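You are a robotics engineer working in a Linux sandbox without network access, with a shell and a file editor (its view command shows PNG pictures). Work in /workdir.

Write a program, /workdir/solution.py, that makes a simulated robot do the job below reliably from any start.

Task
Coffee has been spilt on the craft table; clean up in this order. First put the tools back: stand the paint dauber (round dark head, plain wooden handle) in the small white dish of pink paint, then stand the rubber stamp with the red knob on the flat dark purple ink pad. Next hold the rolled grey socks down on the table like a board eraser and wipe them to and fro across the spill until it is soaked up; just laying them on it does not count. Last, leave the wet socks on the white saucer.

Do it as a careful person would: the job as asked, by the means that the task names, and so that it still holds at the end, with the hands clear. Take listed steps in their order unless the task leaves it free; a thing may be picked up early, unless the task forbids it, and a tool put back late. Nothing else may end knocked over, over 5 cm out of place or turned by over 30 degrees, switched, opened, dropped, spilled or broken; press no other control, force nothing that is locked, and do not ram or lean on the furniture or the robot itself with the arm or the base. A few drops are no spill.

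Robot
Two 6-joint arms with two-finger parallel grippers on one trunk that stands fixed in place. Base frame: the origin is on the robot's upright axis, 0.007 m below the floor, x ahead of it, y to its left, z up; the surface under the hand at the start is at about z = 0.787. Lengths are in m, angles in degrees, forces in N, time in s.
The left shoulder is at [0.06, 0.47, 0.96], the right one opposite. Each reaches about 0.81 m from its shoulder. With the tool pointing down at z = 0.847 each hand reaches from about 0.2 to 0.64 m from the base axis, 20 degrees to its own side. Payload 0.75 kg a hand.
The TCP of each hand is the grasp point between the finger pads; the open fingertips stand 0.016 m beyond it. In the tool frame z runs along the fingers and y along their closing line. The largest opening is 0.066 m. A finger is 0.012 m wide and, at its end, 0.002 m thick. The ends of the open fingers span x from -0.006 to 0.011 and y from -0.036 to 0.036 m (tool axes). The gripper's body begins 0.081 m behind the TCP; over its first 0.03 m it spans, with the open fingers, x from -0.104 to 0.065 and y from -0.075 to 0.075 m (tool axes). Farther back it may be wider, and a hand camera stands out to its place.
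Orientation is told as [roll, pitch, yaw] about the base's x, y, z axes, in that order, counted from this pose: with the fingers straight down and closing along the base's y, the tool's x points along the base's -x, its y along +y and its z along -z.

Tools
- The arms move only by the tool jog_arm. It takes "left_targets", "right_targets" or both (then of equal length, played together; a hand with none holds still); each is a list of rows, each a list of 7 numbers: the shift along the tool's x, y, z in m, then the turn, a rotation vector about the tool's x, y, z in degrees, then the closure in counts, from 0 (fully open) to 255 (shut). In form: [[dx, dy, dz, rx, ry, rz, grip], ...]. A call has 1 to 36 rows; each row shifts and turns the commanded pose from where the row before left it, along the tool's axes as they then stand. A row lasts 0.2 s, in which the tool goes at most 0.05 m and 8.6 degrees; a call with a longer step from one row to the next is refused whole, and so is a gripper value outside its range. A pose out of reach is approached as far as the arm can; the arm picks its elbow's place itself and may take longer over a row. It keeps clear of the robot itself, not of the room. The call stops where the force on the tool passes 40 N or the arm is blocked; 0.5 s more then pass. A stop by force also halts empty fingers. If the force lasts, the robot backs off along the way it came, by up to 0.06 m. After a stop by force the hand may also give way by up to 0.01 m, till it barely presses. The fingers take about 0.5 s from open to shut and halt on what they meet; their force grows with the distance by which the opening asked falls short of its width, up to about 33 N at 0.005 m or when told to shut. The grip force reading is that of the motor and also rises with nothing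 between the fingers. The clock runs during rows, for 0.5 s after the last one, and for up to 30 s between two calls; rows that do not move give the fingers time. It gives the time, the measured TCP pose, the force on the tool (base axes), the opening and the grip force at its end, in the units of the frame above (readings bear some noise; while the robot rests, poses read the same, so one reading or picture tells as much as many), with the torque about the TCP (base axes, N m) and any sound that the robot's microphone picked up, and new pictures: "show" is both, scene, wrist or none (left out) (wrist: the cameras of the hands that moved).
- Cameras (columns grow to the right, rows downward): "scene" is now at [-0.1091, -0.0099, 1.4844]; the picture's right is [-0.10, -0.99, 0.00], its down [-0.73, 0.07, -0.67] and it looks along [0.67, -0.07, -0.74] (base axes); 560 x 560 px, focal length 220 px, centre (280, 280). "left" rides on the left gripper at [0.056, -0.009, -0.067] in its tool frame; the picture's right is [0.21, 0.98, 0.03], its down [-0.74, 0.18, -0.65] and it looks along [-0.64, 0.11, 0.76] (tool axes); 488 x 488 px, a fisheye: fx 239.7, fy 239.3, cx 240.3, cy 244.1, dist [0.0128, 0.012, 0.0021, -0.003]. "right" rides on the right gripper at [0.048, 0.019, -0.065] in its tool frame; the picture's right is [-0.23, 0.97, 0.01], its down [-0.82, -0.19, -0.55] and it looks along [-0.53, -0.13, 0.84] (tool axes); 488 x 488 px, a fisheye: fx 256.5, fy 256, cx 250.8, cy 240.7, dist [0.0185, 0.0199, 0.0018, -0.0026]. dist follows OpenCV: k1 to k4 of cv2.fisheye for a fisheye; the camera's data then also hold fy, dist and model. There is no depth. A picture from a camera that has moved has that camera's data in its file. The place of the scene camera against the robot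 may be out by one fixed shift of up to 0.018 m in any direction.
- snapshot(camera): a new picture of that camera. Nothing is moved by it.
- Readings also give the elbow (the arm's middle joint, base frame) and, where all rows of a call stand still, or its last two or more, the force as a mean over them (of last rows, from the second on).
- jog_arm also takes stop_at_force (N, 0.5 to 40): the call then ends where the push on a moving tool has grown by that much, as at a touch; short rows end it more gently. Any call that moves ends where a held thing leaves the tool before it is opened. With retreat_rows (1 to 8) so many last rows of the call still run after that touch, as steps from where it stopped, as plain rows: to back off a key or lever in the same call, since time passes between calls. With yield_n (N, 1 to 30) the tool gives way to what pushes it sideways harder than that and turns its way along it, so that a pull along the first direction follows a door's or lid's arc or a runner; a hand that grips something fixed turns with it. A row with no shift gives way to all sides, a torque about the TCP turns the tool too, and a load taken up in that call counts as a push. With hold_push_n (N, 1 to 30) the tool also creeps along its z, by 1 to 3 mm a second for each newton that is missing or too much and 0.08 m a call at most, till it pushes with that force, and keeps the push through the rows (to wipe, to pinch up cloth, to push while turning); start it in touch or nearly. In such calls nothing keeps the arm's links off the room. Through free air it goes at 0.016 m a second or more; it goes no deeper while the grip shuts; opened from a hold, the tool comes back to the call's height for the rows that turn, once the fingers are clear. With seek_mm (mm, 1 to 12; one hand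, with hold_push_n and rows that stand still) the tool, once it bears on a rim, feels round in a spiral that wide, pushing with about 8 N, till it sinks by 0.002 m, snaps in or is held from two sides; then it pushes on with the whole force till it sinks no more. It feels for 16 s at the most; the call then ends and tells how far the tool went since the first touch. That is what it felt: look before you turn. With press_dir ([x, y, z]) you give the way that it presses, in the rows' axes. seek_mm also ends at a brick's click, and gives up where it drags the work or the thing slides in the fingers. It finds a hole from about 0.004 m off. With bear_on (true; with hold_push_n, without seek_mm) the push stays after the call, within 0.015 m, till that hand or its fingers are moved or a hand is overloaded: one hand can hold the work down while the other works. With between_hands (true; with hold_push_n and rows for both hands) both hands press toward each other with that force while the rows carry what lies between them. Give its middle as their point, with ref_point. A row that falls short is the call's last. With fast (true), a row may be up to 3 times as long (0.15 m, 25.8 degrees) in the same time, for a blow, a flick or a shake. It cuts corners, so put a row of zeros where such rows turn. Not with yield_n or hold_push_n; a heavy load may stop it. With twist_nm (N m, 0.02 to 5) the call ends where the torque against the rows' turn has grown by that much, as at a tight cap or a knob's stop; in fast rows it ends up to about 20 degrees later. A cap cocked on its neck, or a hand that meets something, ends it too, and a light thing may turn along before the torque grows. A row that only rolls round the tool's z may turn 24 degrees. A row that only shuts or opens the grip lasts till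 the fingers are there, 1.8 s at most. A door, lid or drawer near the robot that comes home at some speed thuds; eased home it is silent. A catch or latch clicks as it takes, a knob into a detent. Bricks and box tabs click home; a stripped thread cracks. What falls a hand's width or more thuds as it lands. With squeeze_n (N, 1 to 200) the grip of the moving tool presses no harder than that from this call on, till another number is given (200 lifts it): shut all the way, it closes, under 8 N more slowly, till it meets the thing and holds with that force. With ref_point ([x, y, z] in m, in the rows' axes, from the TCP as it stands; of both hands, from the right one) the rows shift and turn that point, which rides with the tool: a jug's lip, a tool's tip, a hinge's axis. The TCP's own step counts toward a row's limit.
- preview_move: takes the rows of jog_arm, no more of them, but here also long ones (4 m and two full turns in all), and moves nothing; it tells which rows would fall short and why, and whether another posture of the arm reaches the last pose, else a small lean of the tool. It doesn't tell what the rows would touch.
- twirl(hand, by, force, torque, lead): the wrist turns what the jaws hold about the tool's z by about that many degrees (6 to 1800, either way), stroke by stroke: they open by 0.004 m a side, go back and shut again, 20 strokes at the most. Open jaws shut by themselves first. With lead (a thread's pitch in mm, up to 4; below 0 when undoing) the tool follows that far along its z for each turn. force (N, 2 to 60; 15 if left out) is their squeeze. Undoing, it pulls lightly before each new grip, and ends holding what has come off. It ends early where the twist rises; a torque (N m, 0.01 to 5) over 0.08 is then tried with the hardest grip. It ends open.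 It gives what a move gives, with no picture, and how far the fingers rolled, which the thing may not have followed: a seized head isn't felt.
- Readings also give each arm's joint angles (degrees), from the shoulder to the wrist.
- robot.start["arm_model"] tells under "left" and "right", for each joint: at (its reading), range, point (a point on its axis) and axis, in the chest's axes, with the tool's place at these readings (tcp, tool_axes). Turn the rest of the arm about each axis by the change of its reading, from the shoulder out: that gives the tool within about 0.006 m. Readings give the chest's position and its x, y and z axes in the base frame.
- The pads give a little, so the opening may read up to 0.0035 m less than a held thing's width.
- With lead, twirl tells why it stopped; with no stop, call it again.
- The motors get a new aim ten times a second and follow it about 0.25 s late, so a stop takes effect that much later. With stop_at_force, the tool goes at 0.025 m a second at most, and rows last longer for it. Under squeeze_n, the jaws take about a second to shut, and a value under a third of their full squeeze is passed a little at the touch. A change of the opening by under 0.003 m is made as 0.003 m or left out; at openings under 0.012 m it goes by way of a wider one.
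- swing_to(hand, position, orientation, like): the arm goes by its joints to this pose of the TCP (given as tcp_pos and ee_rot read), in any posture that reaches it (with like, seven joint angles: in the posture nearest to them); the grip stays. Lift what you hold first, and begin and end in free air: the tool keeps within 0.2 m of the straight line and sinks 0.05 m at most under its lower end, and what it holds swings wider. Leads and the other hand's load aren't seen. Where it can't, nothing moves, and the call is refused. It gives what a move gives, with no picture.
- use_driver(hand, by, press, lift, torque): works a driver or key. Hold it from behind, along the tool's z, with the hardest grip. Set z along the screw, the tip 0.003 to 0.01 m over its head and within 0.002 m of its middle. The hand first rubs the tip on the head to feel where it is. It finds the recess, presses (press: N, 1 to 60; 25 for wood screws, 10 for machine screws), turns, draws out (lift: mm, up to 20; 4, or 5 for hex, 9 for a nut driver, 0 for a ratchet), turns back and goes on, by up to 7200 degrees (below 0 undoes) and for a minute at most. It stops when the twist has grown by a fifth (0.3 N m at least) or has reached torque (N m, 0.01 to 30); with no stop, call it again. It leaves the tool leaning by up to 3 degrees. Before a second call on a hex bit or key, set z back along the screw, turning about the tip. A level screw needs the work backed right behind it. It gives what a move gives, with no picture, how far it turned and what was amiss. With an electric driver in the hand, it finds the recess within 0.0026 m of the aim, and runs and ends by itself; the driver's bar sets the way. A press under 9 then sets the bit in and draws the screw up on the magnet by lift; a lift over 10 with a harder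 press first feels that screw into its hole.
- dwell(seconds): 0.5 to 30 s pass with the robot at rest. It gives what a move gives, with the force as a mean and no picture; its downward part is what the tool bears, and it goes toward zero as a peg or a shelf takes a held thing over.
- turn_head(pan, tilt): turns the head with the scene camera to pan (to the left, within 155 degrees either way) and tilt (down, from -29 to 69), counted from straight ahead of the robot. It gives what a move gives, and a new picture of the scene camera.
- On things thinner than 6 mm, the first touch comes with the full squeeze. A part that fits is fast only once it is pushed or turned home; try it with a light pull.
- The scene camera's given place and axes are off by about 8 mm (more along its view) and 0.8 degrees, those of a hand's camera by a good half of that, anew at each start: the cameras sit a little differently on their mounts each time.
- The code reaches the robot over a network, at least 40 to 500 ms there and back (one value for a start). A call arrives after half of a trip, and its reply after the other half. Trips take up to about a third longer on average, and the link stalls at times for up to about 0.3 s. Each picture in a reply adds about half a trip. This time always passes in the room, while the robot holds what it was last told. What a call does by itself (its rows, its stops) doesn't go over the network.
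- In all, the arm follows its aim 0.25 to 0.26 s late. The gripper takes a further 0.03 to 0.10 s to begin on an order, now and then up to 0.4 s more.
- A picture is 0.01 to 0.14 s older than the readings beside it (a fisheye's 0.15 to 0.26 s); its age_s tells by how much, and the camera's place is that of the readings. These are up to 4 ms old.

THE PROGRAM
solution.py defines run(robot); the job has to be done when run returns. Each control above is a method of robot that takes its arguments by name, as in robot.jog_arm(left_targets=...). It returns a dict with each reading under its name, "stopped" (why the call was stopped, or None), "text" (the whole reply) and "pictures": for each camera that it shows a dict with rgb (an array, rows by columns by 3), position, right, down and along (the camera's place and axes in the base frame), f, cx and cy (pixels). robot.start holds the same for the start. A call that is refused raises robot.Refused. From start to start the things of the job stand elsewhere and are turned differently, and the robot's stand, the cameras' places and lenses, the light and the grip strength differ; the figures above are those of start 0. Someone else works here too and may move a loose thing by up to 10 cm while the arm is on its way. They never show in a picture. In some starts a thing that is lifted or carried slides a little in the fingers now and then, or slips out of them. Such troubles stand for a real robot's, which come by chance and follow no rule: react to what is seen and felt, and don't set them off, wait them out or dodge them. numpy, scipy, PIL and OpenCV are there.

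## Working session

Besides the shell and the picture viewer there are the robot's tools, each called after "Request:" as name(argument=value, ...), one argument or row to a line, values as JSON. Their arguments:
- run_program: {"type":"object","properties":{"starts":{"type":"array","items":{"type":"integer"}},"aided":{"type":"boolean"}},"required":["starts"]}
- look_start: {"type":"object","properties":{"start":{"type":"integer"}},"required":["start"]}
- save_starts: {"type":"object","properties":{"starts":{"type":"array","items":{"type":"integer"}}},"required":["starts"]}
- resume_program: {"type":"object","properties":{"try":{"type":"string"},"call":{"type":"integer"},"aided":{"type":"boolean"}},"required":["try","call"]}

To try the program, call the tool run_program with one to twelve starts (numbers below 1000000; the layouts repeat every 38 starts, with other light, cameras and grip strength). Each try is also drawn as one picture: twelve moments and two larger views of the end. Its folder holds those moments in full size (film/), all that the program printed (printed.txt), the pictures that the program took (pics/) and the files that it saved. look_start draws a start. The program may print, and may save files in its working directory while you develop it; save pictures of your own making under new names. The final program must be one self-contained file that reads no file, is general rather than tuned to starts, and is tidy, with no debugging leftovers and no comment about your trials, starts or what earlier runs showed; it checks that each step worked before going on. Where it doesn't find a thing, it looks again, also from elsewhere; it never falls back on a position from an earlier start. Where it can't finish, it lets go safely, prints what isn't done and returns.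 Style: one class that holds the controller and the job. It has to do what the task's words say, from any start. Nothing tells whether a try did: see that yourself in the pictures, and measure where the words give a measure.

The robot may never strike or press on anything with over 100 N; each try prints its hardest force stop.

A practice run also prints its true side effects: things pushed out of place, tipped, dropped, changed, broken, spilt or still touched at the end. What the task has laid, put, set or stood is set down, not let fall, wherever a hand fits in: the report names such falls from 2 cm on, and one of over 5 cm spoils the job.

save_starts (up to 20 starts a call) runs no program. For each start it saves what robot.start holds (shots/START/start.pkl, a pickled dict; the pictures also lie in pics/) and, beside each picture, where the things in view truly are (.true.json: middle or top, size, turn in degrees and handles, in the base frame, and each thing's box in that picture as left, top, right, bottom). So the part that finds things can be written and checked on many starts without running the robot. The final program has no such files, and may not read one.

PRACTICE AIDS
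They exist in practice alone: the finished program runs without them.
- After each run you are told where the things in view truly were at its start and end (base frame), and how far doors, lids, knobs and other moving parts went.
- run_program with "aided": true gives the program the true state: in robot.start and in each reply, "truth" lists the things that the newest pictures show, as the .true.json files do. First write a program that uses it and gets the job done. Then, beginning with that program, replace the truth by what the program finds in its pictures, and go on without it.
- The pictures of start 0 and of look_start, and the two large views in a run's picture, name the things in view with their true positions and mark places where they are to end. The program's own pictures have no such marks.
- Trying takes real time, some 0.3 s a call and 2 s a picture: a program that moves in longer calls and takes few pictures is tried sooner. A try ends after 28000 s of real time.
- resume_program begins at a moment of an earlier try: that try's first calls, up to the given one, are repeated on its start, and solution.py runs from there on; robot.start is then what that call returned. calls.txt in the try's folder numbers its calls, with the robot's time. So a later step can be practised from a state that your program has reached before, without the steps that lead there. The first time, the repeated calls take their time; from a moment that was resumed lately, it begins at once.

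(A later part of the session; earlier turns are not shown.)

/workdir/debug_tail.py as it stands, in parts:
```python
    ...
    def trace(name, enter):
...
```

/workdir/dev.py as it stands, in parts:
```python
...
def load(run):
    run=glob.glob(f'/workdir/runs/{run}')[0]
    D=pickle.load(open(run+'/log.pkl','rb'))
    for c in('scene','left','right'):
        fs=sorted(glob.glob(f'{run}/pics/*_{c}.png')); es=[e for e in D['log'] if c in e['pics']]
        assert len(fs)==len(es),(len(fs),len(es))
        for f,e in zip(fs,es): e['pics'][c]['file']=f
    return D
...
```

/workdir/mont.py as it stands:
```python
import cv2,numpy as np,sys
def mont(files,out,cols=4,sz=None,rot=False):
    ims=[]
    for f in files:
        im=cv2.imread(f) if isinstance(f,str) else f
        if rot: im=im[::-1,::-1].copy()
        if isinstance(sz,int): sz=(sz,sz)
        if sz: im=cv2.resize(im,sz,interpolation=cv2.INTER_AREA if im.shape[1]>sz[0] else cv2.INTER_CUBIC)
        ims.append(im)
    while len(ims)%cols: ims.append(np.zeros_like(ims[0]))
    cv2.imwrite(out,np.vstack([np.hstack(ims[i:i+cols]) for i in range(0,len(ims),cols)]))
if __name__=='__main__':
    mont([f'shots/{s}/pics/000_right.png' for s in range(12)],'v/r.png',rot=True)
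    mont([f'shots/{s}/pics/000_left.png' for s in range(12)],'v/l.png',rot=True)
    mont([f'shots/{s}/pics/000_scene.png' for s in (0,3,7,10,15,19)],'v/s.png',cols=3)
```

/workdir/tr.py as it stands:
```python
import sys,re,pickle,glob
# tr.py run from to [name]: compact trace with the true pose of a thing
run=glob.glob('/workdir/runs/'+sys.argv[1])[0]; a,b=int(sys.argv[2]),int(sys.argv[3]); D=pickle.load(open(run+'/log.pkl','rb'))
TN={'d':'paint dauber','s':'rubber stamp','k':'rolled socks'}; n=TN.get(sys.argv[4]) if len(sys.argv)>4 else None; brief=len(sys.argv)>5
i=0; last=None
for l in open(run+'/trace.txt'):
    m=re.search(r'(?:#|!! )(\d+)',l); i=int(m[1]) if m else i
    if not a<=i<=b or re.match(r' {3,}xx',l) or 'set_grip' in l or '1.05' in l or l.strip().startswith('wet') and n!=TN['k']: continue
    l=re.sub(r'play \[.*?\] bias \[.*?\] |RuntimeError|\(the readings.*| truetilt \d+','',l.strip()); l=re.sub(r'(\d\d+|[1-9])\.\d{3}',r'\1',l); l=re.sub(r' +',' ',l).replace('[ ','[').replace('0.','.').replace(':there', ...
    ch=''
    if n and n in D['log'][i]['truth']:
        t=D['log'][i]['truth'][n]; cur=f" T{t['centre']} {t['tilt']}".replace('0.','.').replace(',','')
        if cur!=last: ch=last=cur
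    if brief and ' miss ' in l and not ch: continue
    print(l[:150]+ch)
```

Request:
run_program(
  starts=[59,61,63,152,153,155,157,158],
  aided=true,
)

```text
start 59: the program ran to its end; ended at 329 s after 136 calls; force stops 0; side effects: none; picture: runs/022_start59/film.png
truly, at the start (base frame, m): paint dauber middle [0.606, -0.1, 0.825], turned 14.0 degrees; dish of pink paint middle [0.566, 0.064, 0.795], turned 33.0 degrees; rubber stamp middle [0.503, -0.089, 0.819], turned -87.0 degrees; ink pad middle [0.484, 0.15, 0.791], turned 82.0 degrees; rolled socks middle [0.442, -0.446, 0.808], turned -155.0 degrees; saucer middle [0.334, 0.189, 0.793], turned 104.0 degrees; ticket in a laminating pouch middle [0.563, 0.206, 0.783], turned -176.0 degrees; label maker z key middle [0.561, -0.279, 0.822], slid to -0.0 (shut 0.0, open 0.003); label maker a key middle [0.577, -0.263, 0.822], slid to -0.0 (shut 0.0, open 0.003); label maker clear button middle [0.551, -0.319, 0.822], slid to -0.0 (shut 0.0, open 0.003); label maker x key middle [0.568, -0.296, 0.822], slid to -0.0 (shut 0.0, open 0.003); badge blank with its print middle [0.552, 0.34, 0.785], turned 151.0 degrees; label maker power switch middle [0.639, -0.234, 0.825], slid to 0.0 (shut 0.0, open 0.014); label maker print button middle [0.581, -0.393, 0.822], slid to -0.0 (shut 0.0, open 0.003); label maker middle [0.662, -0.347, 0.8], turned -68.0 degrees; badge blank with its print middle [0.519, 0.43, 0.785], turned 172.0 degrees
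truly, at the end (base frame, m): paint dauber middle [0.563, 0.067, 0.831], turned 103.0 degrees; dish of pink paint middle [0.566, 0.064, 0.795], turned 33.0 degrees; rubber stamp middle [0.488, 0.154, 0.835], turned -13.0 degrees; ink pad middle [0.486, 0.149, 0.791], turned 82.0 degrees; rolled socks middle [0.329, 0.193, 0.818], turned 48.0 degrees; saucer middle [0.334, 0.189, 0.793], turned 104.0 degrees; plywood door sign middle [0.348, 0.621, 0.789], turned -86.0 degrees; badge blank with its print middle [0.519, 0.43, 0.785], turned 172.0 degrees; coaster with a transfer middle [0.51, 0.593, 0.785], turned -83.0 degrees; label maker print button middle [0.581, -0.393, 0.822], slid to -0.0 (shut 0.0, open 0.003); badge blank with its print middle [0.585, 0.483, 0.785], turned -165.0 degrees; label maker n key middle [0.595, -0.362, 0.822], slid to -0.0 (shut 0.0, open 0.003); badge blank with its print middle [0.552, 0.34, 0.785], turned 151.0 degrees; label maker m key middle [0.602, -0.379, 0.822], slid to -0.0 (shut 0.0, open 0.003); label maker b key middle [0.588, -0.346, 0.822], slid to -0.0 (shut 0.0, open 0.003); label maker j key middle [0.618, -0.363, 0.822], slid to -0.0 (shut 0.0, open 0.003)
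truly, parts that move: label maker z key slides from 0 (shut) to 3 (open) mm: -0 at the start, -0 to -0 on the way, -0 at the end; label maker a key slides from 0 (shut) to 3 (open) mm: -0 at the start, -0 to -0 on the way, -0 at the end; label maker clear button slides from 0 (shut) to 3 (open) mm: -0 at the start, -0 to -0 on the way, -0 at the end; label maker x key slides from 0 (shut) to 3 (open) mm: -0 at the start, -0 to -0 on the way, -0 at the end; label maker power switch slides from 0 (shut) to 14 (open) mm: 0 at the start, 0 to 0 on the way, 0 at the end; label maker print button slides from 0 (shut) to 3 (open) mm: -0 at the start, -0 to -0 on the way, -0 at the end; label maker q key slides from 0 (shut) to 3 (open) mm: -0 at the start, -0 to -0 on the way, -0 at the end; label maker w key slides from 0 (shut) to 3 (open) mm: -0 at the start, -0 to -0 on the way, -0 at the end
Done.

start 61: the program ran to its end; ended at 248 s after 94 calls; force stops 1, the hardest at 40 N; side effects: none; picture: runs/022_start61/film.png
truly, at the start (base frame, m): paint dauber middle [0.412, -0.234, 0.814], turned 153.0 degrees; dish of pink paint middle [0.488, -0.042, 0.784], turned -116.0 degrees; rubber stamp middle [0.511, -0.153, 0.808], turned -14.0 degrees; ink pad middle [0.474, 0.068, 0.78], turned 90.0 degrees; rolled socks middle [0.405, -0.34, 0.797], turned 81.0 degrees; saucer middle [0.329, 0.096, 0.781], turned 81.0 degrees; label maker clear button middle [0.507, -0.337, 0.81], slid to -0.0 (shut 0.0, open 0.003); label maker print button middle [0.474, -0.409, 0.81], slid to -0.0 (shut 0.0, open 0.003); label maker b key middle [0.513, -0.382, 0.81], slid to -0.0 (shut 0.0, open 0.003); label maker v key middle [0.52, -0.366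, 0.81], slid to -0.0 (shut 0.0, open 0.003); label maker n key middle [0.505, -0.398, 0.81], slid to -0.0 (shut 0.0, open 0.003); label maker c key middle [0.528, -0.349, 0.81], slid to -0.0 (shut 0.0, open 0.003); label maker m key middle [0.498, -0.415, 0.81], slid to -0.0 (shut 0.0, open 0.003); label maker x key middle [0.535, -0.333, 0.81], slid to -0.0 (shut 0.0, open 0.003); label maker g key middle [0.536, -0.383, 0.81], slid to -0.0 (shut 0.0, open 0.003); label maker h key middle [0.528, -0.399, 0.81], slid to -0.0 (shut 0.0, open 0.003)
truly, at the end (base frame, m): paint dauber middle [0.484, -0.043, 0.82], turned 158.0 degrees; dish of pink paint middle [0.488, -0.041, 0.784], turned -116.0 degrees; rubber stamp middle [0.476, 0.068, 0.823], turned -7.0 degrees; ink pad middle [0.474, 0.069, 0.78], turned 91.0 degrees; rolled socks middle [0.326, 0.09, 0.809], turned 155.0 degrees; saucer middle [0.328, 0.095, 0.781], turned 81.0 degrees; label maker print button middle [0.474, -0.409, 0.81], slid to -0.0 (shut 0.0, open 0.003); plywood door sign middle [0.391, 0.558, 0.778], turned -93.0 degrees; label maker l key middle [0.505, -0.448, 0.81], slid to -0.0 (shut 0.0, open 0.003); label maker m key middle [0.498, -0.415, 0.81], slid to -0.0 (shut 0.0, open 0.003); label maker k key middle [0.513, -0.432, 0.81], slid to -0.0 (shut 0.0, open 0.003); label maker p key middle [0.521, -0.465, 0.81], slid to -0.0 (shut 0.0, open 0.003); label maker j key middle [0.52, -0.415, 0.81], slid to -0.0 (shut 0.0, open 0.003); label maker o key middle [0.528, -0.449, 0.81], slid to -0.0 (shut 0.0, open 0.003); label maker i key middle [0.536, -0.432, 0.81], slid to -0.0 (shut 0.0, open 0.003); label maker u key middle [0.543, -0.416, 0.81], slid to -0.0 (shut 0.0, open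 0.003)
truly, parts that move: label maker clear button slides from 0 (shut) to 3 (open) mm: -0 at the start, -0 to -0 on the way, -0 at the end; label maker print button slides from 0 (shut) to 3 (open) mm: -0 at the start, -0 to -0 on the way, -0 at the end; label maker b key slides from 0 (shut) to 3 (open) mm: -0 at the start, -0 to -0 on the way, -0 at the end; label maker v key slides from 0 (shut) to 3 (open) mm: -0 at the start, -0 to -0 on the way, -0 at the end; label maker n key slides from 0 (shut) to 3 (open) mm: -0 at the start, -0 to -0 on the way, -0 at the end; label maker c key slides from 0 (shut) to 3 (open) mm: -0 at the start, -0 to -0 on the way, -0 at the end; label maker m key slides from 0 (shut) to 3 (open) mm: -0 at the start, -0 to -0 on the way, -0 at the end; label maker x key slides from 0 (shut) to 3 (open) mm: -0 at the start, -0 to -0 on the way, -0 at the end
stamp: stopped in row 16 (right hand): the force on the tool passed its limit at 40 N (the readings are from after the stop); the commanded pose is now the measured one
Done.

start 63: the program ran to its end; ended at 306 s after 132 calls; force stops 2, the hardest at 40 N; side effects: none; picture: runs/022_start63/film.png
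truly, at the start (base frame, m): paint dauber middle [0.446, -0.008, 0.813], turned -89.0 degrees; dish of pink paint middle [0.547, -0.002, 0.783], turned -27.0 degrees; rubber stamp middle [0.506, -0.168, 0.807], turned -115.0 degrees; ink pad middle [0.454, 0.136, 0.779], turned 80.0 degrees; rolled socks middle [0.376, -0.206, 0.796], turned -38.0 degrees; saucer middle [0.302, 0.18, 0.78], turned 82.0 degrees; ticket in a laminating pouch middle [0.528, 0.195, 0.771], turned -179.0 degrees; badge blank with its print middle [0.51, 0.332, 0.773], turned 169.0 degrees; label maker clear button middle [0.519, -0.312, 0.809], slid to -0.0 (shut 0.0, open 0.003); label maker print button middle [0.473, -0.377, 0.809], slid to -0.0 (shut 0.0, open 0.003); label maker z key middle [0.557, -0.299, 0.809], slid to -0.0 (shut 0.0, open 0.003); label maker x key middle [0.547, -0.313, 0.809], slid to -0.0 (shut 0.0, open 0.003); label maker c key middle [0.537, -0.328, 0.809], slid to -0.0 (shut 0.0, open 0.003); label maker v key middle [0.526, -0.343, 0.809], slid to -0.0 (shut 0.0, open 0.003); label maker b key middle [0.516, -0.357, 0.809], slid to -0.0 (shut 0.0, open 0.003)
truly, at the end (base frame, m): paint dauber middle [0.542, -0.007, 0.819], turned -96.0 degrees; dish of pink paint middle [0.547, -0.002, 0.783], turned -27.0 degrees; rubber stamp middle [0.457, 0.136, 0.822], turned -83.0 degrees; ink pad middle [0.454, 0.138, 0.779], turned 82.0 degrees; rolled socks middle [0.308, 0.174, 0.806], turned 43.0 degrees; saucer middle [0.303, 0.18, 0.78], turned 82.0 degrees; label maker print button middle [0.473, -0.377, 0.809], slid to -0.0 (shut 0.0, open 0.003); label maker l key middle [0.497, -0.421, 0.809], slid to -0.0 (shut 0.0, open 0.003); label maker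 p key middle [0.509, -0.44, 0.809], slid to -0.0 (shut 0.0, open 0.003); label maker m key middle [0.495, -0.387, 0.809], slid to -0.0 (shut 0.0, open 0.003); label maker k key middle [0.507, -0.406, 0.809], slid to -0.0 (shut 0.0, open 0.003); plywood door sign middle [0.333, 0.621, 0.777], turned -89.0 degrees; label maker o key middle [0.519, -0.426, 0.809], slid to -0.0 (shut 0.0, open 0.003); label maker n key middle [0.506, -0.372, 0.809], slid to -0.0 (shut 0.0, open 0.003); label maker j key middle [0.518, -0.392, 0.809], slid to -0.0 (shut 0.0, open 0.003); label maker i key middle [0.529, -0.411, 0.809], slid to -0.0 (shut 0.0, open 0.003)
truly, parts that move: label maker clear button slides from 0 (shut) to 3 (open) mm: -0 at the start, -0 to -0 on the way, -0 at the end; label maker print button slides from 0 (shut) to 3 (open) mm: -0 at the start, -0 to -0 on the way, -0 at the end; label maker z key slides from 0 (shut) to 3 (open) mm: -0 at the start, -0 to -0 on the way, -0 at the end; label maker x key slides from 0 (shut) to 3 (open) mm: -0 at the start, -0 to -0 on the way, -0 at the end; label maker c key slides from 0 (shut) to 3 (open) mm: -0 at the start, -0 to -0 on the way, -0 at the end; label maker v key slides from 0 (shut) to 3 (open) mm: -0 at the start, -0 to -0 on the way, -0 at the end; label maker b key slides from 0 (shut) to 3 (open) mm: -0 at the start, -0 to -0 on the way, -0 at the end; label maker m key slides from 0 (shut) to 3 (open) mm: -0 at the start, -0 to -0 on the way, -0 at the end
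stamp: stopped in row 4 (right hand): the force on the tool passed its limit at 40 N (the readings are from after the stop); the commanded pose is now the measured one
stamp: stopped in row 3 (right hand): the force on the tool passed its limit at 40 N (the readings are from after the stop); the commanded pose is now the measured one
Done.

start 152: the program ran to its end; ended at 287 s after 138 calls; force stops 0; side effects: none; picture: runs/022_start152/film.png
truly, at the start (base frame, m): paint dauber middle [0.634, -0.067, 0.829], turned -115.0 degrees; dish of pink paint middle [0.568, 0.022, 0.799], turned 50.0 degrees; rubber stamp middle [0.571, -0.149, 0.823], turned 28.0 degrees; ink pad middle [0.518, 0.17, 0.795], turned 106.0 degrees; rolled socks middle [0.417, -0.185, 0.812], turned 110.0 degrees; saucer middle [0.358, 0.209, 0.796], turned -167.0 degrees; gift card middle [0.446, -0.739, 0.787], turned -90.0 degrees; gift card middle [0.451, -0.899, 0.787], turned -86.0 degrees; yarn ball middle [0.611, -0.648, 0.822], turned 9.0 degrees; ticket in a laminating pouch middle [0.599, 0.216, 0.787], turned -178.0 degrees; rubber stamp middle [0.609, -0.814, 0.823], turned -88.0 degrees; badge blank with its print middle [0.555, 0.333, 0.789], turned 98.0 degrees; label maker print button middle [0.601, -0.461, 0.826], slid to -0.0 (shut 0.0, open 0.003); knitting mill yarn guide middle [0.751, -0.722, 0.969], slid to 0.0 (shut 0.0, open 0.014); label maker clear button middle [0.544, -0.405, 0.826], slid to -0.0 (shut 0.0, open 0.003)
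truly, at the end (base frame, m): paint dauber middle [0.569, 0.019, 0.834], turned -125.0 degrees; dish of pink paint middle [0.568, 0.022, 0.799], turned 50.0 degrees; rubber stamp middle [0.517, 0.165, 0.839], turned 72.0 degrees; ink pad middle [0.519, 0.17, 0.795], turned 106.0 degrees; rolled socks middle [0.352, 0.213, 0.822], turned -134.0 degrees; saucer middle [0.358, 0.207, 0.796], turned -166.0 degrees; plywood door sign middle [0.4, 0.64, 0.793], turned -88.0 degrees; label maker clear button middle [0.544, -0.405, 0.826], slid to -0.0 (shut 0.0, open 0.003); label maker x key middle [0.551, -0.377, 0.826], slid to -0.0 (shut 0.0, open 0.003); label maker c key middle [0.563, -0.39, 0.826], slid to -0.0 (shut 0.0, open 0.003); label maker v key middle [0.576, -0.403, 0.826], slid to -0.0 (shut 0.0, open 0.003); label maker d key middle [0.572, -0.369, 0.826], slid to -0.0 (shut 0.0, open 0.003); label maker b key middle [0.589, -0.415, 0.826], slid to -0.0 (shut 0.0, open 0.003); label maker f key middle [0.584, -0.381, 0.826], slid to -0.0 (shut 0.0, open 0.003); label maker print button middle [0.601, -0.461, 0.826], slid to -0.0 (shut 0.0, open 0.003); label maker n key middle [0.601, -0.428, 0.826], slid to -0.0 (shut 0.0, open 0.003)
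truly, parts that move: label maker print button slides from 0 (shut) to 3 (open) mm: -0 at the start, -0 to -0 on the way, -0 at the end; knitting mill yarn guide slides from 0 (shut) to 14 (open) mm: 0 at the start, 0 to 0 on the way, 0 at the end; label maker clear button slides from 0 (shut) to 3 (open) mm: -0 at the start, -0 to -0 on the way, -0 at the end; label maker z key slides from 0 (shut) to 3 (open) mm: -0 at the start, -0 to -0 on the way, -0 at the end; label maker x key slides from 0 (shut) to 3 (open) mm: -0 at the start, -0 to -0 on the way, -0 at the end; label maker c key slides from 0 (shut) to 3 (open) mm: -0 at the start, -0 to -0 on the way, -0 at the end; label maker a key slides from 0 (shut) to 3 (open) mm: -0 at the start, -0 to -0 on the way, -0 at the end; label maker v key slides from 0 (shut) to 3 (open) mm: -0 at the start, -0 to -0 on the way, -0 at the end
dauber: the hand was held up on its way
Done.

start 153: the program ran to its end; ended at 255 s after 118 calls; force stops 0; side effects: none; picture: runs/022_start153/film.png
truly, at the start (base frame, m): paint dauber middle [0.57, -0.003, 0.83], turned 55.0 degrees; dish of pink paint middle [0.543, 0.119, 0.8], turned 102.0 degrees; rubber stamp middle [0.517, -0.057, 0.823], turned -175.0 degrees; ink pad middle [0.487, 0.232, 0.795], turned 103.0 degrees; rolled socks middle [0.467, -0.194, 0.812], turned 97.0 degrees; saucer middle [0.345, 0.324, 0.797], turned -173.0 degrees; label maker q key middle [0.583, -0.233, 0.826], slid to -0.0 (shut 0.0, open 0.003); label maker a key middle [0.571, -0.253, 0.826], slid to -0.0 (shut 0.0, open 0.003); label maker z key middle [0.559, -0.272, 0.826], slid to -0.0 (shut 0.0, open 0.003); ticket in a laminating pouch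 middle [0.581, 0.303, 0.788], turned -174.0 degrees; label maker w key middle [0.594, -0.248, 0.826], slid to -0.0 (shut 0.0, open 0.003); label maker s key middle [0.582, -0.267, 0.826], slid to -0.0 (shut 0.0, open 0.003); label maker x key middle [0.57, -0.287, 0.826], slid to -0.0 (shut 0.0, open 0.003); label maker power switch middle [0.625, -0.211, 0.829], slid to 0.0 (shut 0.0, open 0.014); label maker clear button middle [0.559, -0.313, 0.826], slid to -0.0 (shut 0.0, open 0.003); label maker e key middle [0.604, -0.262, 0.826], slid to -0.0 (shut 0.0, open 0.003)
truly, at the end (base frame, m): paint dauber middle [0.536, 0.123, 0.835], turned 19.0 degrees; dish of pink paint middle [0.543, 0.119, 0.8], turned 102.0 degrees; rubber stamp middle [0.492, 0.235, 0.838], turned -93.0 degrees; ink pad middle [0.488, 0.231, 0.795], turned 102.0 degrees; rolled socks middle [0.34, 0.33, 0.822], turned -115.0 degrees; saucer middle [0.345, 0.326, 0.797], turned -172.0 degrees; badge blank with its print middle [0.522, 0.534, 0.79], turned 168.0 degrees; plywood door sign middle [0.349, 0.71, 0.793], turned -84.0 degrees; label maker clear button middle [0.559, -0.313, 0.826], slid to -0.0 (shut 0.0, open 0.003); badge blank with its print middle [0.564, 0.593, 0.79], turned 177.0 degrees; gift card middle [0.503, -0.661, 0.788], turned -86.0 degrees; label maker print button middle [0.605, -0.378, 0.826], slid to -0.0 (shut 0.0, open 0.003); badge blank with its print middle [0.598, 0.478, 0.79], turned 90.0 degrees; label maker c key middle [0.58, -0.302, 0.826], slid to -0.0 (shut 0.0, open 0.003); label maker v key middle [0.591, -0.316, 0.826], slid to -0.0 (shut 0.0, open 0.003); label maker b key middle [0.601, -0.331, 0.826], slid to -0.0 (shut 0.0, open 0.003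)
truly, parts that move: label maker q key slides from 0 (shut) to 3 (open) mm: -0 at the start, -0 to -0 on the way, -0 at the end; label maker a key slides from 0 (shut) to 3 (open) mm: -0 at the start, -0 to -0 on the way, -0 at the end; label maker z key slides from 0 (shut) to 3 (open) mm: -0 at the start, -0 to -0 on the way, -0 at the end; label maker w key slides from 0 (shut) to 3 (open) mm: -0 at the start, -0 to -0 on the way, -0 at the end; label maker s key slides from 0 (shut) to 3 (open) mm: -0 at the start, -0 to -0 on the way, -0 at the end; label maker x key slides from 0 (shut) to 3 (open) mm: -0 at the start, -0 to -0 on the way, -0 at the end; label maker power switch slides from 0 (shut) to 14 (open) mm: 0 at the start, 0 to 0 on the way, 0 at the end; label maker clear button slides from 0 (shut) to 3 (open) mm: -0 at the start, -0 to -0 on the way, -0 at the end
Done.

start 155: the program ran to its end; ended at 233 s after 92 calls; force stops 0; side effects: none; picture: runs/022_start155/film.png
truly, at the start (base frame, m): paint dauber middle [0.455, -0.052, 0.824], turned -149.0 degrees; dish of pink paint middle [0.535, -0.052, 0.793], turned 69.0 degrees; rubber stamp middle [0.488, -0.193, 0.817], turned -71.0 degrees; ink pad middle [0.466, 0.09, 0.789], turned 75.0 degrees; rolled socks middle [0.311, -0.481, 0.806], turned 144.0 degrees; saucer middle [0.323, 0.069, 0.792], turned 77.0 degrees; label maker q key middle [0.474, -0.4, 0.82], slid to -0.0 (shut 0.0, open 0.003); label maker a key middle [0.459, -0.418, 0.82], slid to -0.0 (shut 0.0, open 0.003); label maker power switch middle [0.518, -0.385, 0.823], slid to 0.0 (shut 0.0, open 0.014); label maker z key middle [0.444, -0.435, 0.82], slid to -0.0 (shut 0.0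, open 0.003); label maker w key middle [0.482, -0.417, 0.82], slid to -0.0 (shut 0.0, open 0.003); label maker s key middle [0.467, -0.434, 0.82], slid to -0.0 (shut 0.0, open 0.003); label maker x key middle [0.452, -0.451, 0.82], slid to -0.0 (shut 0.0, open 0.003); label maker e key middle [0.489, -0.433, 0.82], slid to -0.0 (shut 0.0, open 0.003); label maker d key middle [0.475, -0.45, 0.82], slid to -0.0 (shut 0.0, open 0.003); label maker clear button middle [0.437, -0.475, 0.82], slid to -0.0 (shut 0.0, open 0.003)
truly, at the end (base frame, m): paint dauber middle [0.534, -0.055, 0.829], turned -156.0 degrees; dish of pink paint middle [0.535, -0.052, 0.793], turned 69.0 degrees; rubber stamp middle [0.47, 0.092, 0.832], turned -94.0 degrees; ink pad middle [0.466, 0.09, 0.789], turned 75.0 degrees; rolled socks middle [0.323, 0.07, 0.813], turned 152.0 degrees; saucer middle [0.323, 0.07, 0.792], turned 77.0 degrees; label maker clear button middle [0.437, -0.475, 0.82], slid to -0.0 (shut 0.0, open 0.003); label maker z key middle [0.444, -0.435, 0.82], slid to -0.0 (shut 0.0, open 0.003); label maker x key middle [0.452, -0.451, 0.82], slid to -0.0 (shut 0.0, open 0.003); label maker c key middle [0.46, -0.467, 0.82], slid to -0.0 (shut 0.0, open 0.003); label maker a key middle [0.459, -0.418, 0.82], slid to -0.0 (shut 0.0, open 0.003); label maker v key middle [0.468, -0.484, 0.82], slid to -0.0 (shut 0.0, open 0.003); label maker s key middle [0.467, -0.434, 0.82], slid to -0.0 (shut 0.0, open 0.003); label maker d key middle [0.475, -0.45, 0.82], slid to -0.0 (shut 0.0, open 0.003); label maker b key middle [0.476, -0.5, 0.82], slid to -0.0 (shut 0.0, open 0.003); label maker f key middle [0.483, -0.466, 0.82], slid to -0.0 (shut 0.0, open 0.003)
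truly, parts that move: label maker q key slides from 0 (shut) to 3 (open) mm: -0 at the start, -0 to -0 on the way, -0 at the end; label maker a key slides from 0 (shut) to 3 (open) mm: -0 at the start, -0 to -0 on the way, -0 at the end; label maker power switch slides from 0 (shut) to 14 (open) mm: 0 at the start, 0 to 0 on the way, 0 at the end; label maker z key slides from 0 (shut) to 3 (open) mm: -0 at the start, -0 to -0 on the way, -0 at the end; label maker w key slides from 0 (shut) to 3 (open) mm: -0 at the start, -0 to -0 on the way, -0 at the end; label maker s key slides from 0 (shut) to 3 (open) mm: -0 at the start, -0 to -0 on the way, -0 at the end; label maker x key slides from 0 (shut) to 3 (open) mm: -0 at the start, -0 to -0 on the way, -0 at the end; label maker e key slides from 0 (shut) to 3 (open) mm: -0 at the start, -0 to -0 on the way, -0 at the end
Done.

start 157: the program ran to its end; ended at 267 s after 116 calls; force stops 0; side effects: none; picture: runs/022_start157/film.png
truly, at the start (base frame, m): paint dauber middle [0.526, -0.336, 0.818], turned 35.0 degrees; dish of pink paint middle [0.527, -0.067, 0.788], turned -83.0 degrees; rubber stamp middle [0.47, -0.226, 0.812], turned -1.0 degrees; ink pad middle [0.449, 0.056, 0.783], turned 72.0 degrees; rolled socks middle [0.297, -0.283, 0.801], turned 13.0 degrees; saucer middle [0.342, 0.167, 0.786], turned -22.0 degrees; ticket in a laminating pouch middle [0.567, 0.094, 0.776], turned 177.0 degrees; label maker a key middle [0.522, -0.464, 0.815], slid to -0.0 (shut 0.0, open 0.003); label maker q key middle [0.538, -0.448, 0.815], slid to -0.0 (shut 0.0, open 0.003); label maker w key middle [0.545, -0.465, 0.815], slid to -0.0 (shut 0.0, open 0.003); label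 maker power switch middle [0.584, -0.436, 0.818], slid to 0.0 (shut 0.0, open 0.014); badge blank with its print middle [0.581, 0.206, 0.778], turned 157.0 degrees; label maker e key middle [0.551, -0.481, 0.815], slid to -0.0 (shut 0.0, open 0.003); label maker middle [0.606, -0.549, 0.793], turned -69.0 degrees; badge blank with its print middle [0.539, 0.34, 0.778], turned -176.0 degrees
truly, at the end (base frame, m): paint dauber middle [0.526, -0.063, 0.823], turned 109.0 degrees; dish of pink paint middle [0.527, -0.067, 0.788], turned -83.0 degrees; rubber stamp middle [0.452, 0.061, 0.827], turned -9.0 degrees; ink pad middle [0.449, 0.056, 0.783], turned 72.0 degrees; rolled socks middle [0.339, 0.171, 0.811], turned 43.0 degrees; saucer middle [0.341, 0.168, 0.786], turned -22.0 degrees; plywood door sign middle [0.404, 0.534, 0.782], turned -93.0 degrees; label maker clear button middle [0.495, -0.519, 0.815], slid to -0.0 (shut 0.0, open 0.003); label maker z key middle [0.506, -0.48, 0.815], slid to -0.0 (shut 0.0, open 0.003); label maker x key middle [0.512, -0.497, 0.815], slid to -0.0 (shut 0.0, open 0.003); label maker a key middle [0.522, -0.464, 0.815], slid to -0.0 (shut 0.0, open 0.003); label maker c key middle [0.519, -0.513, 0.815], slid to -0.0 (shut 0.0, open 0.003); label maker s key middle [0.528, -0.481, 0.815], slid to -0.0 (shut 0.0, open 0.003); label maker v key middle [0.525, -0.53, 0.815], slid to -0.0 (shut 0.0, open 0.003); label maker d key middle [0.535, -0.497, 0.815], slid to -0.0 (shut 0.0, open 0.003); label maker q key middle [0.538, -0.448, 0.815], slid to -0.0 (shut 0.0, open 0.003)
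truly, parts that move: label maker a key slides from 0 (shut) to 3 (open) mm: -0 at the start, -0 to -0 on the way, -0 at the end; label maker q key slides from 0 (shut) to 3 (open) mm: -0 at the start, -0 to -0 on the way, -0 at the end; label maker w key slides from 0 (shut) to 3 (open) mm: -0 at the start, -0 to -0 on the way, -0 at the end; label maker power switch slides from 0 (shut) to 14 (open) mm: 0 at the start, 0 to 0 on the way, 0 at the end; label maker e key slides from 0 (shut) to 3 (open) mm: -0 at the start, -0 to -0 on the way, -0 at the end; label maker z key slides from 0 (shut) to 3 (open) mm: -0 at the start, -0 to -0 on the way, -0 at the end; label maker s key slides from 0 (shut) to 3 (open) mm: -0 at the start, -0 to -0 on the way, -0 at the end; label maker x key slides from 0 (shut) to 3 (open) mm: -0 at the start, -0 to -0 on the way, -0 at the end
dauber: it slipped out of the fingers
Done.

start 158: the program ran to its end; ended at 322 s after 129 calls; force stops 0; side effects: none; picture: runs/022_start158/film.png
truly, at the start (base frame, m): paint dauber middle [0.579, -0.082, 0.817], turned -169.0 degrees; dish of pink paint middle [0.549, 0.011, 0.787], turned -99.0 degrees; rubber stamp middle [0.508, -0.185, 0.811], turned 55.0 degrees; ink pad middle [0.462, 0.143, 0.782], turned 96.0 degrees; rolled socks middle [0.398, -0.336, 0.8], turned 126.0 degrees; saucer middle [0.332, 0.226, 0.785], turned -78.0 degrees; label maker q key middle [0.556, -0.346, 0.814], slid to -0.0 (shut 0.0, open 0.003); label maker power switch middle [0.599, -0.325, 0.817], slid to 0.0 (shut 0.0, open 0.014); ticket in a laminating pouch middle [0.557, 0.199, 0.775], turned -178.0 degrees; label maker middle [0.643, -0.431, 0.792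], turned -57.0 degrees; badge blank with its print middle [0.503, 0.446, 0.777], turned 91.0 degrees; badge blank with its print middle [0.627, 0.362, 0.777], turned 155.0 degrees
truly, at the end (base frame, m): paint dauber middle [0.543, 0.005, 0.823], turned -176.0 degrees; dish of pink paint middle [0.548, 0.011, 0.787], turned -99.0 degrees; rubber stamp middle [0.465, 0.145, 0.826], turned 99.0 degrees; ink pad middle [0.463, 0.142, 0.782], turned 96.0 degrees; rolled socks middle [0.333, 0.236, 0.812], turned -125.0 degrees; saucer middle [0.332, 0.226, 0.785], turned -78.0 degrees; plywood door sign middle [0.356, 0.622, 0.781], turned -88.0 degrees; label maker clear button middle [0.529, -0.425, 0.814], slid to -0.0 (shut 0.0, open 0.003); badge blank with its print middle [0.503, 0.446, 0.777], turned 91.0 degrees; label maker z key middle [0.531, -0.385, 0.814], slid to -0.0 (shut 0.0, open 0.003); label maker x key middle [0.541, -0.4, 0.814], slid to -0.0 (shut 0.0, open 0.003); label maker c key middle [0.551, -0.415, 0.814], slid to -0.0 (shut 0.0, open 0.003); yarn ball middle [0.51, -0.613, 0.81], turned -25.0 degrees; label maker v key middle [0.561, -0.43, 0.814], slid to -0.0 (shut 0.0, open 0.003); label maker a key middle [0.544, -0.365, 0.814], slid to -0.0 (shut 0.0, open 0.003); label maker s key middle [0.554, -0.381, 0.814], slid to -0.0 (shut 0.0, open 0.003)
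truly, parts that move: label maker q key slides from 0 (shut) to 3 (open) mm: -0 at the start, -0 to -0 on the way, -0 at the end; label maker power switch slides from 0 (shut) to 14 (open) mm: 0 at the start, 0 to 0 on the way, 0 at the end; label maker w key slides from 0 (shut) to 3 (open) mm: -0 at the start, -0 to -0 on the way, -0 at the end; label maker a key slides from 0 (shut) to 3 (open) mm: -0 at the start, -0 to -0 on the way, -0 at the end; label maker s key slides from 0 (shut) to 3 (open) mm: -0 at the start, -0 to -0 on the way, -0 at the end; label maker e key slides from 0 (shut) to 3 (open) mm: -0 at the start, -0 to -0 on the way, -0 at the end; label maker z key slides from 0 (shut) to 3 (open) mm: -0 at the start, -0 to -0 on the way, -0 at the end; label maker d key slides from 0 (shut) to 3 (open) mm: -0 at the start, -0 to -0 on the way, -0 at the end
Done.
```

```bash
cd /workdir && python summ.py 022 | cut -c1-170; for s in 61 63 152; do echo == $s; grep -n "!!\|xx follow" runs/022_start$s/trace.txt | cut -c1-110; done
```

```text
022_start59 t328.7 picks da da st so so wet [0, 0, 0] Fmax 28 lowhand {} lowscene {} gone [] off [4, 5, 6] pushed {}
022_start61 t247.1 picks da st so wet [0, 0] Fmax 29 lowhand {} lowscene {} gone [] off [4, 2, 5] pushed {}
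     !! 32 jog_arm stopped in row 16 (right hand): the force on the tool passed its limit at 40 N  []
     xx deliver ('stopped in row 16 (right hand): the force on the tool passed its limit at 40 N ')
022_start63 t305.8 picks da st st so so wet [0, 0, 0] Fmax 39 lowhand {} lowscene {} gone [] off [7, 3, 7] pushed {}
     !! 46 jog_arm stopped in row 4 (right hand): the force on the tool passed its limit at 40 N  []
     xx deliver ('stopped in row 4 (right hand): the force on the tool passed its limit at 40 N ')
     !! 47 jog_arm stopped in row 3 (right hand): the force on the tool passed its limit at 40 N  []
     xx survey ('stopped in row 3 (right hand): the force on the tool passed its limit at 40 N ')
022_start152 t286.4 picks da st st so so wet [0, 0, 0] Fmax 37 lowhand {} lowscene {} gone [] off [3, 5, 8] pushed {}
     xx deliver ('the hand was held up on its way')
022_start153 t254.9 picks da st so so wet [0, 0, 0] Fmax 29 lowhand {} lowscene {} gone [] off [8, 5, 6] pushed {}
022_start155 t232.3 picks da st so wet [0, 0] Fmax 30 lowhand {} lowscene {} gone [] off [3, 4, 0] pushed {}
022_start157 t267.0 picks da da st so so wet [0, 0, 0] Fmax 26 lowhand {} lowscene {} gone [] off [4, 5, 3] pushed {}
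     !! 9 jog_arm stopped in row 7 (right hand): the held thing left the tool []
     xx pick ('it slipped out of the fingers')
022_start158 t320.9 picks da st st so so wet [0, 0, 0] Fmax 31 lowhand {} lowscene {} gone [] off [7, 3, 10] pushed {}
== 61
67:   !! 32 jog_arm stopped in row 16 (right hand): the force on the tool passed its limit at 40 N (the readin
68:   xx follow RuntimeError('stopped in row 16 (right hand): the force on the tool passed its limit at 40 N (
== 63
86:   !! 46 jog_arm stopped in row 4 (right hand): the force on the tool passed its limit at 40 N (the reading
87:   xx follow RuntimeError('stopped in row 4 (right hand): the force on the tool passed its limit at 40 N (t
90:   !! 47 jog_arm stopped in row 3 (right hand): the force on the tool passed its limit at 40 N (the reading
91:   xx follow RuntimeError('stopped in row 3 (right hand): the force on the tool passed its limit at 40 N (t
== 152
28:   xx follow RuntimeError('the hand was held up on its way')
```

```bash
cd /workdir && python tr.py 022_start61 30 36 s; echo; python tr.py 022_start63 31 50 s | grep -v "^#3[6-9]\|^#4[0-2]"; echo; python tr.py 022_start152 8 15 d; echo; python tr.py 022_start157 8 14 d | head -8; python - <<'E'
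from dev import *
for run,ks in (('022_start61',[32]),('022_start63',[45,46,47]),('022_start152',[10,11])):
    L=pickle.load(open(f'runs/{run}/log.pkl','rb'))['log']
    for k in ks:
        r=L[k]['r']; print(run,k,r['right_tcp_pos'],r['right_ee_rot'],r['right_ft_force'],r['right_joint angles'])
E
```

```text
#31 r to [.517 -.161 .855 35 3. ] miss [1.1 1.1 -1.1] F10 op .0245 T[.513 -.153 .844] 2
#31 held <stamp [.509 -.167 .805] m.00 v.00 lean 8 yaw -5 err [-4. -14. -2.]> tilt 38 [.034 . .037]
#31 t83.2 > deliver
!! 32 jog_arm stopped in row 16 (right hand): the force on the tool passed its limit at 40 N  T[.514 .053 .869] 7
xx deliver ('stopped in row 16 (right hand): the force on the tool passed its limit at 40 N 
#32 t87.7 > survey
#34 r to [.422 -.54 .856 -70 38] miss [.1 3.4 -4.3] F7 op .0234 T[.43 -.526 .842] 13
#35 scene dau:.90 soc:.88 dis:.99 pad:.98 sau:1.00
#35 t98.3 > deliver

#31 r to [.506 -.169 .864 -40 45. ] miss [.2 -1. -4.7] F10 op .0259 T[.505 -.17 .84] 0
#31 held <stamp [.503 -.169 .807] m.00 v.00 lean 1 yaw 5 err [-2. 1. 3.]> tilt 45 [.039 -.001 .035]
#31 t83.5 > deliver
#32 r to [.447 .124 .877 57 45] miss [2. -.6 1.6] F31 op .0259 T[.45 .128 .866] 3
#32 scene dau:hidden soc:.97 dis:hidden pad:hidden sau:.99
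#32 held <stamp [.449 .122 .826] m.00 v.00 lean 3 yaw 102 err [-1. -6. -2.]> tilt 42 [.038 -. .036]
#32 sight = <pad [.454 .132 .768] m1.00 v.92 lean 1 yaw 80 err [. -4. -3.]>
#33 r to [.456 .136 .868 57 42] miss [.3 -.8 .2] F38 op .0259 T[.456 .139 .854] 1
#33 t91.9 > lower_to_touch right [.456 .136 .836 57 42]
#34 r to [.456 .136 .866 57 42] miss [.3 .5 .6] F39 op .0259 T[.456 .141 .852] 1
#35 r to [.456 .136 .862 57 42] miss [-.6 -.8 -4. ] F28 op .0259 T[.455 .139 .844] 1
#43 r to [.456 .136 .83 57 42] miss [.7 1.8 6.5] F11 op .0259 T[.457 .142 .822] 0
#44 r to [.456 .137 .836 57 42] miss [-.3 -.1 .1] F35 op .0259 T[.456 .142 .822] 0
#44 t104.7 > let_go
!! 46 jog_arm stopped in row 4 (right hand): the force on the tool passed its limit at 40 N  T[.457 .142 .822] 1
xx deliver ('stopped in row 4 (right hand): the force on the tool passed its limit at 40 N 
#46 t108.1 > survey
!! 47 jog_arm stopped in row 3 (right hand): the force on the tool passed its limit at 40 N 
xx survey ('stopped in row 3 (right hand): the force on the tool passed its limit at 40 N 
#47 t109.5 > survey
#49 scene dau:.86 sta:.88 soc:.97 dis:.95 pad:hidden sau:.99
#49 t115.7 > pick stamp
#49 plan_pick = (left [.472 .142 .815 20 15. ])
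#50 l to [.457 .136 .895 20 15. ] miss [-1.3 -.6 -4.8] F7 op .0659
#50 scene dau:.86 sta:hidden soc:.96 dis:.96 pad:hidden sau:.99
#50 sight = <stamp [.455 .139 .791] m.97 v1.00 lean 1 yaw 105 err [-2. -3. 5.]>

#9 r to [.646 -.063 .884 48 45. ] miss [-2. 2. -4.8] F10 op .0105 T[.633 -.067 .863] 1
#9 held <dauber [.639 -.069 .823] m.00 v.00 lean 2 yaw 11 err [6. -2. 3.]> tilt 46 [.046 -.001 .034]
#9 t33.6 > deliver
xx deliver ('the hand was held up on its way')
#10 t35.3 > survey T[.634 -.066 .873] 0
#11 r to [.401 -.344 .886 -43 45] miss [5.1 2.6 8.5] F14 op .0101 T[.403 -.328 .884] 7
#12 scene sta:.93 soc:.97 dis:.97 pad:.97 sau:.99
#12 t41.0 > deliver
#13 r to [.569 .021 .895 43.02 45] miss [-5.1 -1.6 -11. ] F7 op .0101 T[.552 .012 .87] 2
#13 scene sta:hidden soc:.97 dis:hidden pad:.97 sau:1.00
#13 held <dauber [.558 .011 .828] m.00 v.00 lean 1 yaw 4 err [6. -1. 2.]> tilt 44 [.046 -.001 .033]
#13 sight = <dish [.572 .019 .787] m.98 v.53 lean 1 yaw 19 err [4. -3. -.]>
#14 r to [.579 .027 .881 43.02 44] miss [.4 2.6 -1.3] F33 op .0101 T[.568 .023 .864] 2
#14 t5.2 > lower_to_touch right [.579 .027 .849 43.02 44]
#15 r to [.579 .027 .879 43.02 44] miss [-2. -1.7 -1.4] F37 op .0101 T[.565 .018 .854] 1

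!! 9 jog_arm stopped in row 7 (right hand): the held thing left the tool; the commanded pose is now the measured one [] T[.524 -.349 .818] 0
#9 t32.9 > let_go
xx pick ('it slipped out of the fingers')
#10 t34.7 > survey
#12 scene dau:.93 sta:.96 soc:.95 dis:.96 pad:.97 sau:.99
#12 t38.0 > pick dauber
#12 plan_pick = (right [.53 -.346 .835 -14 3. ])
#13 r to [.499 -.338 .915 -14 3. ] miss [-3.6 -2.9 -3.1] F4 op .0655
022_start61 32 [0.5198, 0.0429, 0.8762] [-1.3, -35.2, 38.0] [-21.1, -26.7, -2.2] [50.6, 55.1, 0.0, 43.2, -11.4, 47.9, 18.1]
022_start63 45 [0.4553, 0.137, 0.8348] [0.6, -41.4, 56.6] [-15.5, -23.4, -1.4] [56.8, 64.6, 0.0, 35.0, 0.9, 39.0, -0.6]
022_start63 46 [0.4525, 0.1325, 0.8366] [0.0, -40.7, 57.2] [-20.1, -31.1, 2.4] [56.8, 62.8, 0.0, 37.9, 0.5, 38.6, -0.7]
022_start63 47 [0.4473, 0.1247, 0.8428] [0.2, -40.0, 57.1] [-18.8, -29.7, 2.1] [56.8, 59.4, 0.0, 43.1, 0.6, 37.5, -0.7]
022_start152 10 [0.6447, -0.0604, 0.8898] [-1.6, -44.7, 50.4] [-0.6, -0.8, -9.6] [31.9, 55.8, 0.0, 43.3, 18.2, 38.8, -27.8]
022_start152 11 [0.4058, -0.3413, 0.8941] [1.6, -46.6, -44.6] [9.7, 6.6, -8.0] [43.5, 11.1, 0.0, 123.7, -58.0, 58.6, 125.4]
```

```bash
cd /workdir && sed -n 8,13p runs/022_start152/calls.txt | cut -c1-400; python - <<'E'
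from dev import *
L=pickle.load(open(f'runs/022_start152/log.pkl','rb'))['log']
for k in (8,9,10,11):
    r=L[k]['r']; print(k,r['time'],r['right_tcp_pos'],r['right_ee_rot'],r['right_ft_force'],r['right_joint angles'],r['stopped'])
print(L[10]['r']['text'][-400:])
E
sed -n 24,32p runs/022_start152/trace.txt | cut -c1-200
```

```text
8 31.6 s jog_arm
9 33.6 s jog_arm
10 35.3 s jog_arm
11 41.0 s jog_arm
12 41.1 s snapshot
13 48.4 s jog_arm
8 31.6 [0.6458, -0.0628, 0.8461] [-1.4, -44.8, 50.3] [-0.1, -0.5, 4.6] [31.5, 58.8, 0.0, 46.0, 21.5, 33.6, -31.7] None
9 33.6 [0.6438, -0.0608, 0.8793] [-1.0, -44.1, 49.9] [-1.5, -1.5, -9.4] [31.8, 56.7, 0.0, 43.4, 18.8, 38.6, -28.1] None
10 35.3 [0.6447, -0.0604, 0.8898] [-1.6, -44.7, 50.4] [-0.6, -0.8, -9.6] [31.9, 55.8, 0.0, 43.3, 18.2, 38.8, -27.8] None
11 41.0 [0.4058, -0.3413, 0.8941] [1.6, -46.6, -44.6] [9.7, 6.6, -8.0] [43.5, 11.1, 0.0, 123.7, -58.0, 58.6, 125.4] None
 [-0.6, -0.8, -9.6]
right_wrist_torque: [0.23, -0.27, -0.1]
right_opening: 0.0105
right_finger_force: 14.8
right_joint angles: [31.9, 55.8, 0.0, 43.3, 18.2, 38.8, -27.8]
right_elbow: [0.2989, -0.321, 1.079]
right joints allow a turn about the tool's z of: [200.0, -140.0]
chest position: [0.0001, 0.0, 0.96]
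chest axes: [[1.0, 0.0, 0.0], [0.0, 1.0, 0.0], [0.0, 0.0, 1.0]]
head pan, tilt: [-1.9, 55.2]
  #7 t26.6 > set_grip right 255 11
  #9 r to [ 0.646 -0.063  0.884 48.916 45.   ] miss [-2.   2.  -4.8] play [ 1. -1. -1.] bias [ 0.36 -1.47 -0.26] F10 op 0.0105
  #9 held <dauber [ 0.639 -0.069  0.823] m0.00 v0.00 lean 2 yaw 11 err [ 6. -2.  3.] truetilt 1> tilt 46 [ 0.046 -0.001  0.034]
 #9 t33.6 > deliver
   xx follow RuntimeError('the hand was held up on its way')
  xx deliver RuntimeError('the hand was held up on its way')
 #10 t35.3 > survey
  #11 r to [  0.401  -0.344   0.886 -43.606  45.736] miss [5.1 2.6 8.5] play [ 1. -1.  1.] bias [ 0.17 -1.53 -0.81] F14 op 0.0101
  #12 scene sta:there0.93 soc:there0.97 dis:there0.97 pad:there0.97 sau:there0.99
```

```bash
cd /workdir && python - <<'E'
import re,glob,numpy as np
v=[]
for f in glob.glob('runs/01[2-9]*/trace.txt')+glob.glob('runs/02*/trace.txt'):
    for l in open(f):
        m=re.search(r'miss \[(.*?)\].* F(\d+)',l)
        if m: v.append((np.linalg.norm([float(x) for x in m[1].split()]),int(m[2]),f[5:18],l.strip()[:80]))
v.sort(reverse=True)
print(len(v)); [print(round(x[0]),*x[1:]) for x in v[:8]]
F=np.array([x[1] for x in v]); print([(t,len({x[2] for x in v if x[1]>=t})) for t in (30,33,35,37,39)],len({x[2] for x in v}))
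E
```

```text
6922
25 32 018_start118/ #72 r to [  0.42   -0.263   0.775 -35.509  40.   ] miss [ 5.7 15.4 19. ] play [-
22 16 022_start59/t #26 r to [ 0.336  0.065  0.81  90.945 39.401] miss [ 0.9  5.1 21.8] play [-0.7  
20 36 018_start126/ #52 r to [  0.47   -0.457   0.809 100.316  35.   ] miss [  2.4 -11.8  16.5] play
19 12 022_start59/t #25 r to [ 0.336  0.065  0.814 90.945 39.401] miss [ 0.7  4.3 18.5] play [-0.7  
19 8 015_start0/tr #43 r to [  0.346  -0.145   0.909  48.65  -52.   ] miss [ -1.9  -2.  -18.4] play
19 12 022_start59/t #24 r to [ 0.336  0.065  0.818 90.945 39.401] miss [ 0.7  4.1 18.1] play [-0.7  
18 10 018_start126/ #55 r to [  0.47   -0.456   0.876 100.316  35.   ] miss [ -8.2   8.4 -14.2] play
18 9 018_start126/ #77 r to [ 0.331  0.153  0.852 66.258 34.659] miss [ -8.2  -5.9 -15.4] play [1. 
[(30, 43), (33, 25), (35, 12), (37, 5), (39, 2)] 72
```

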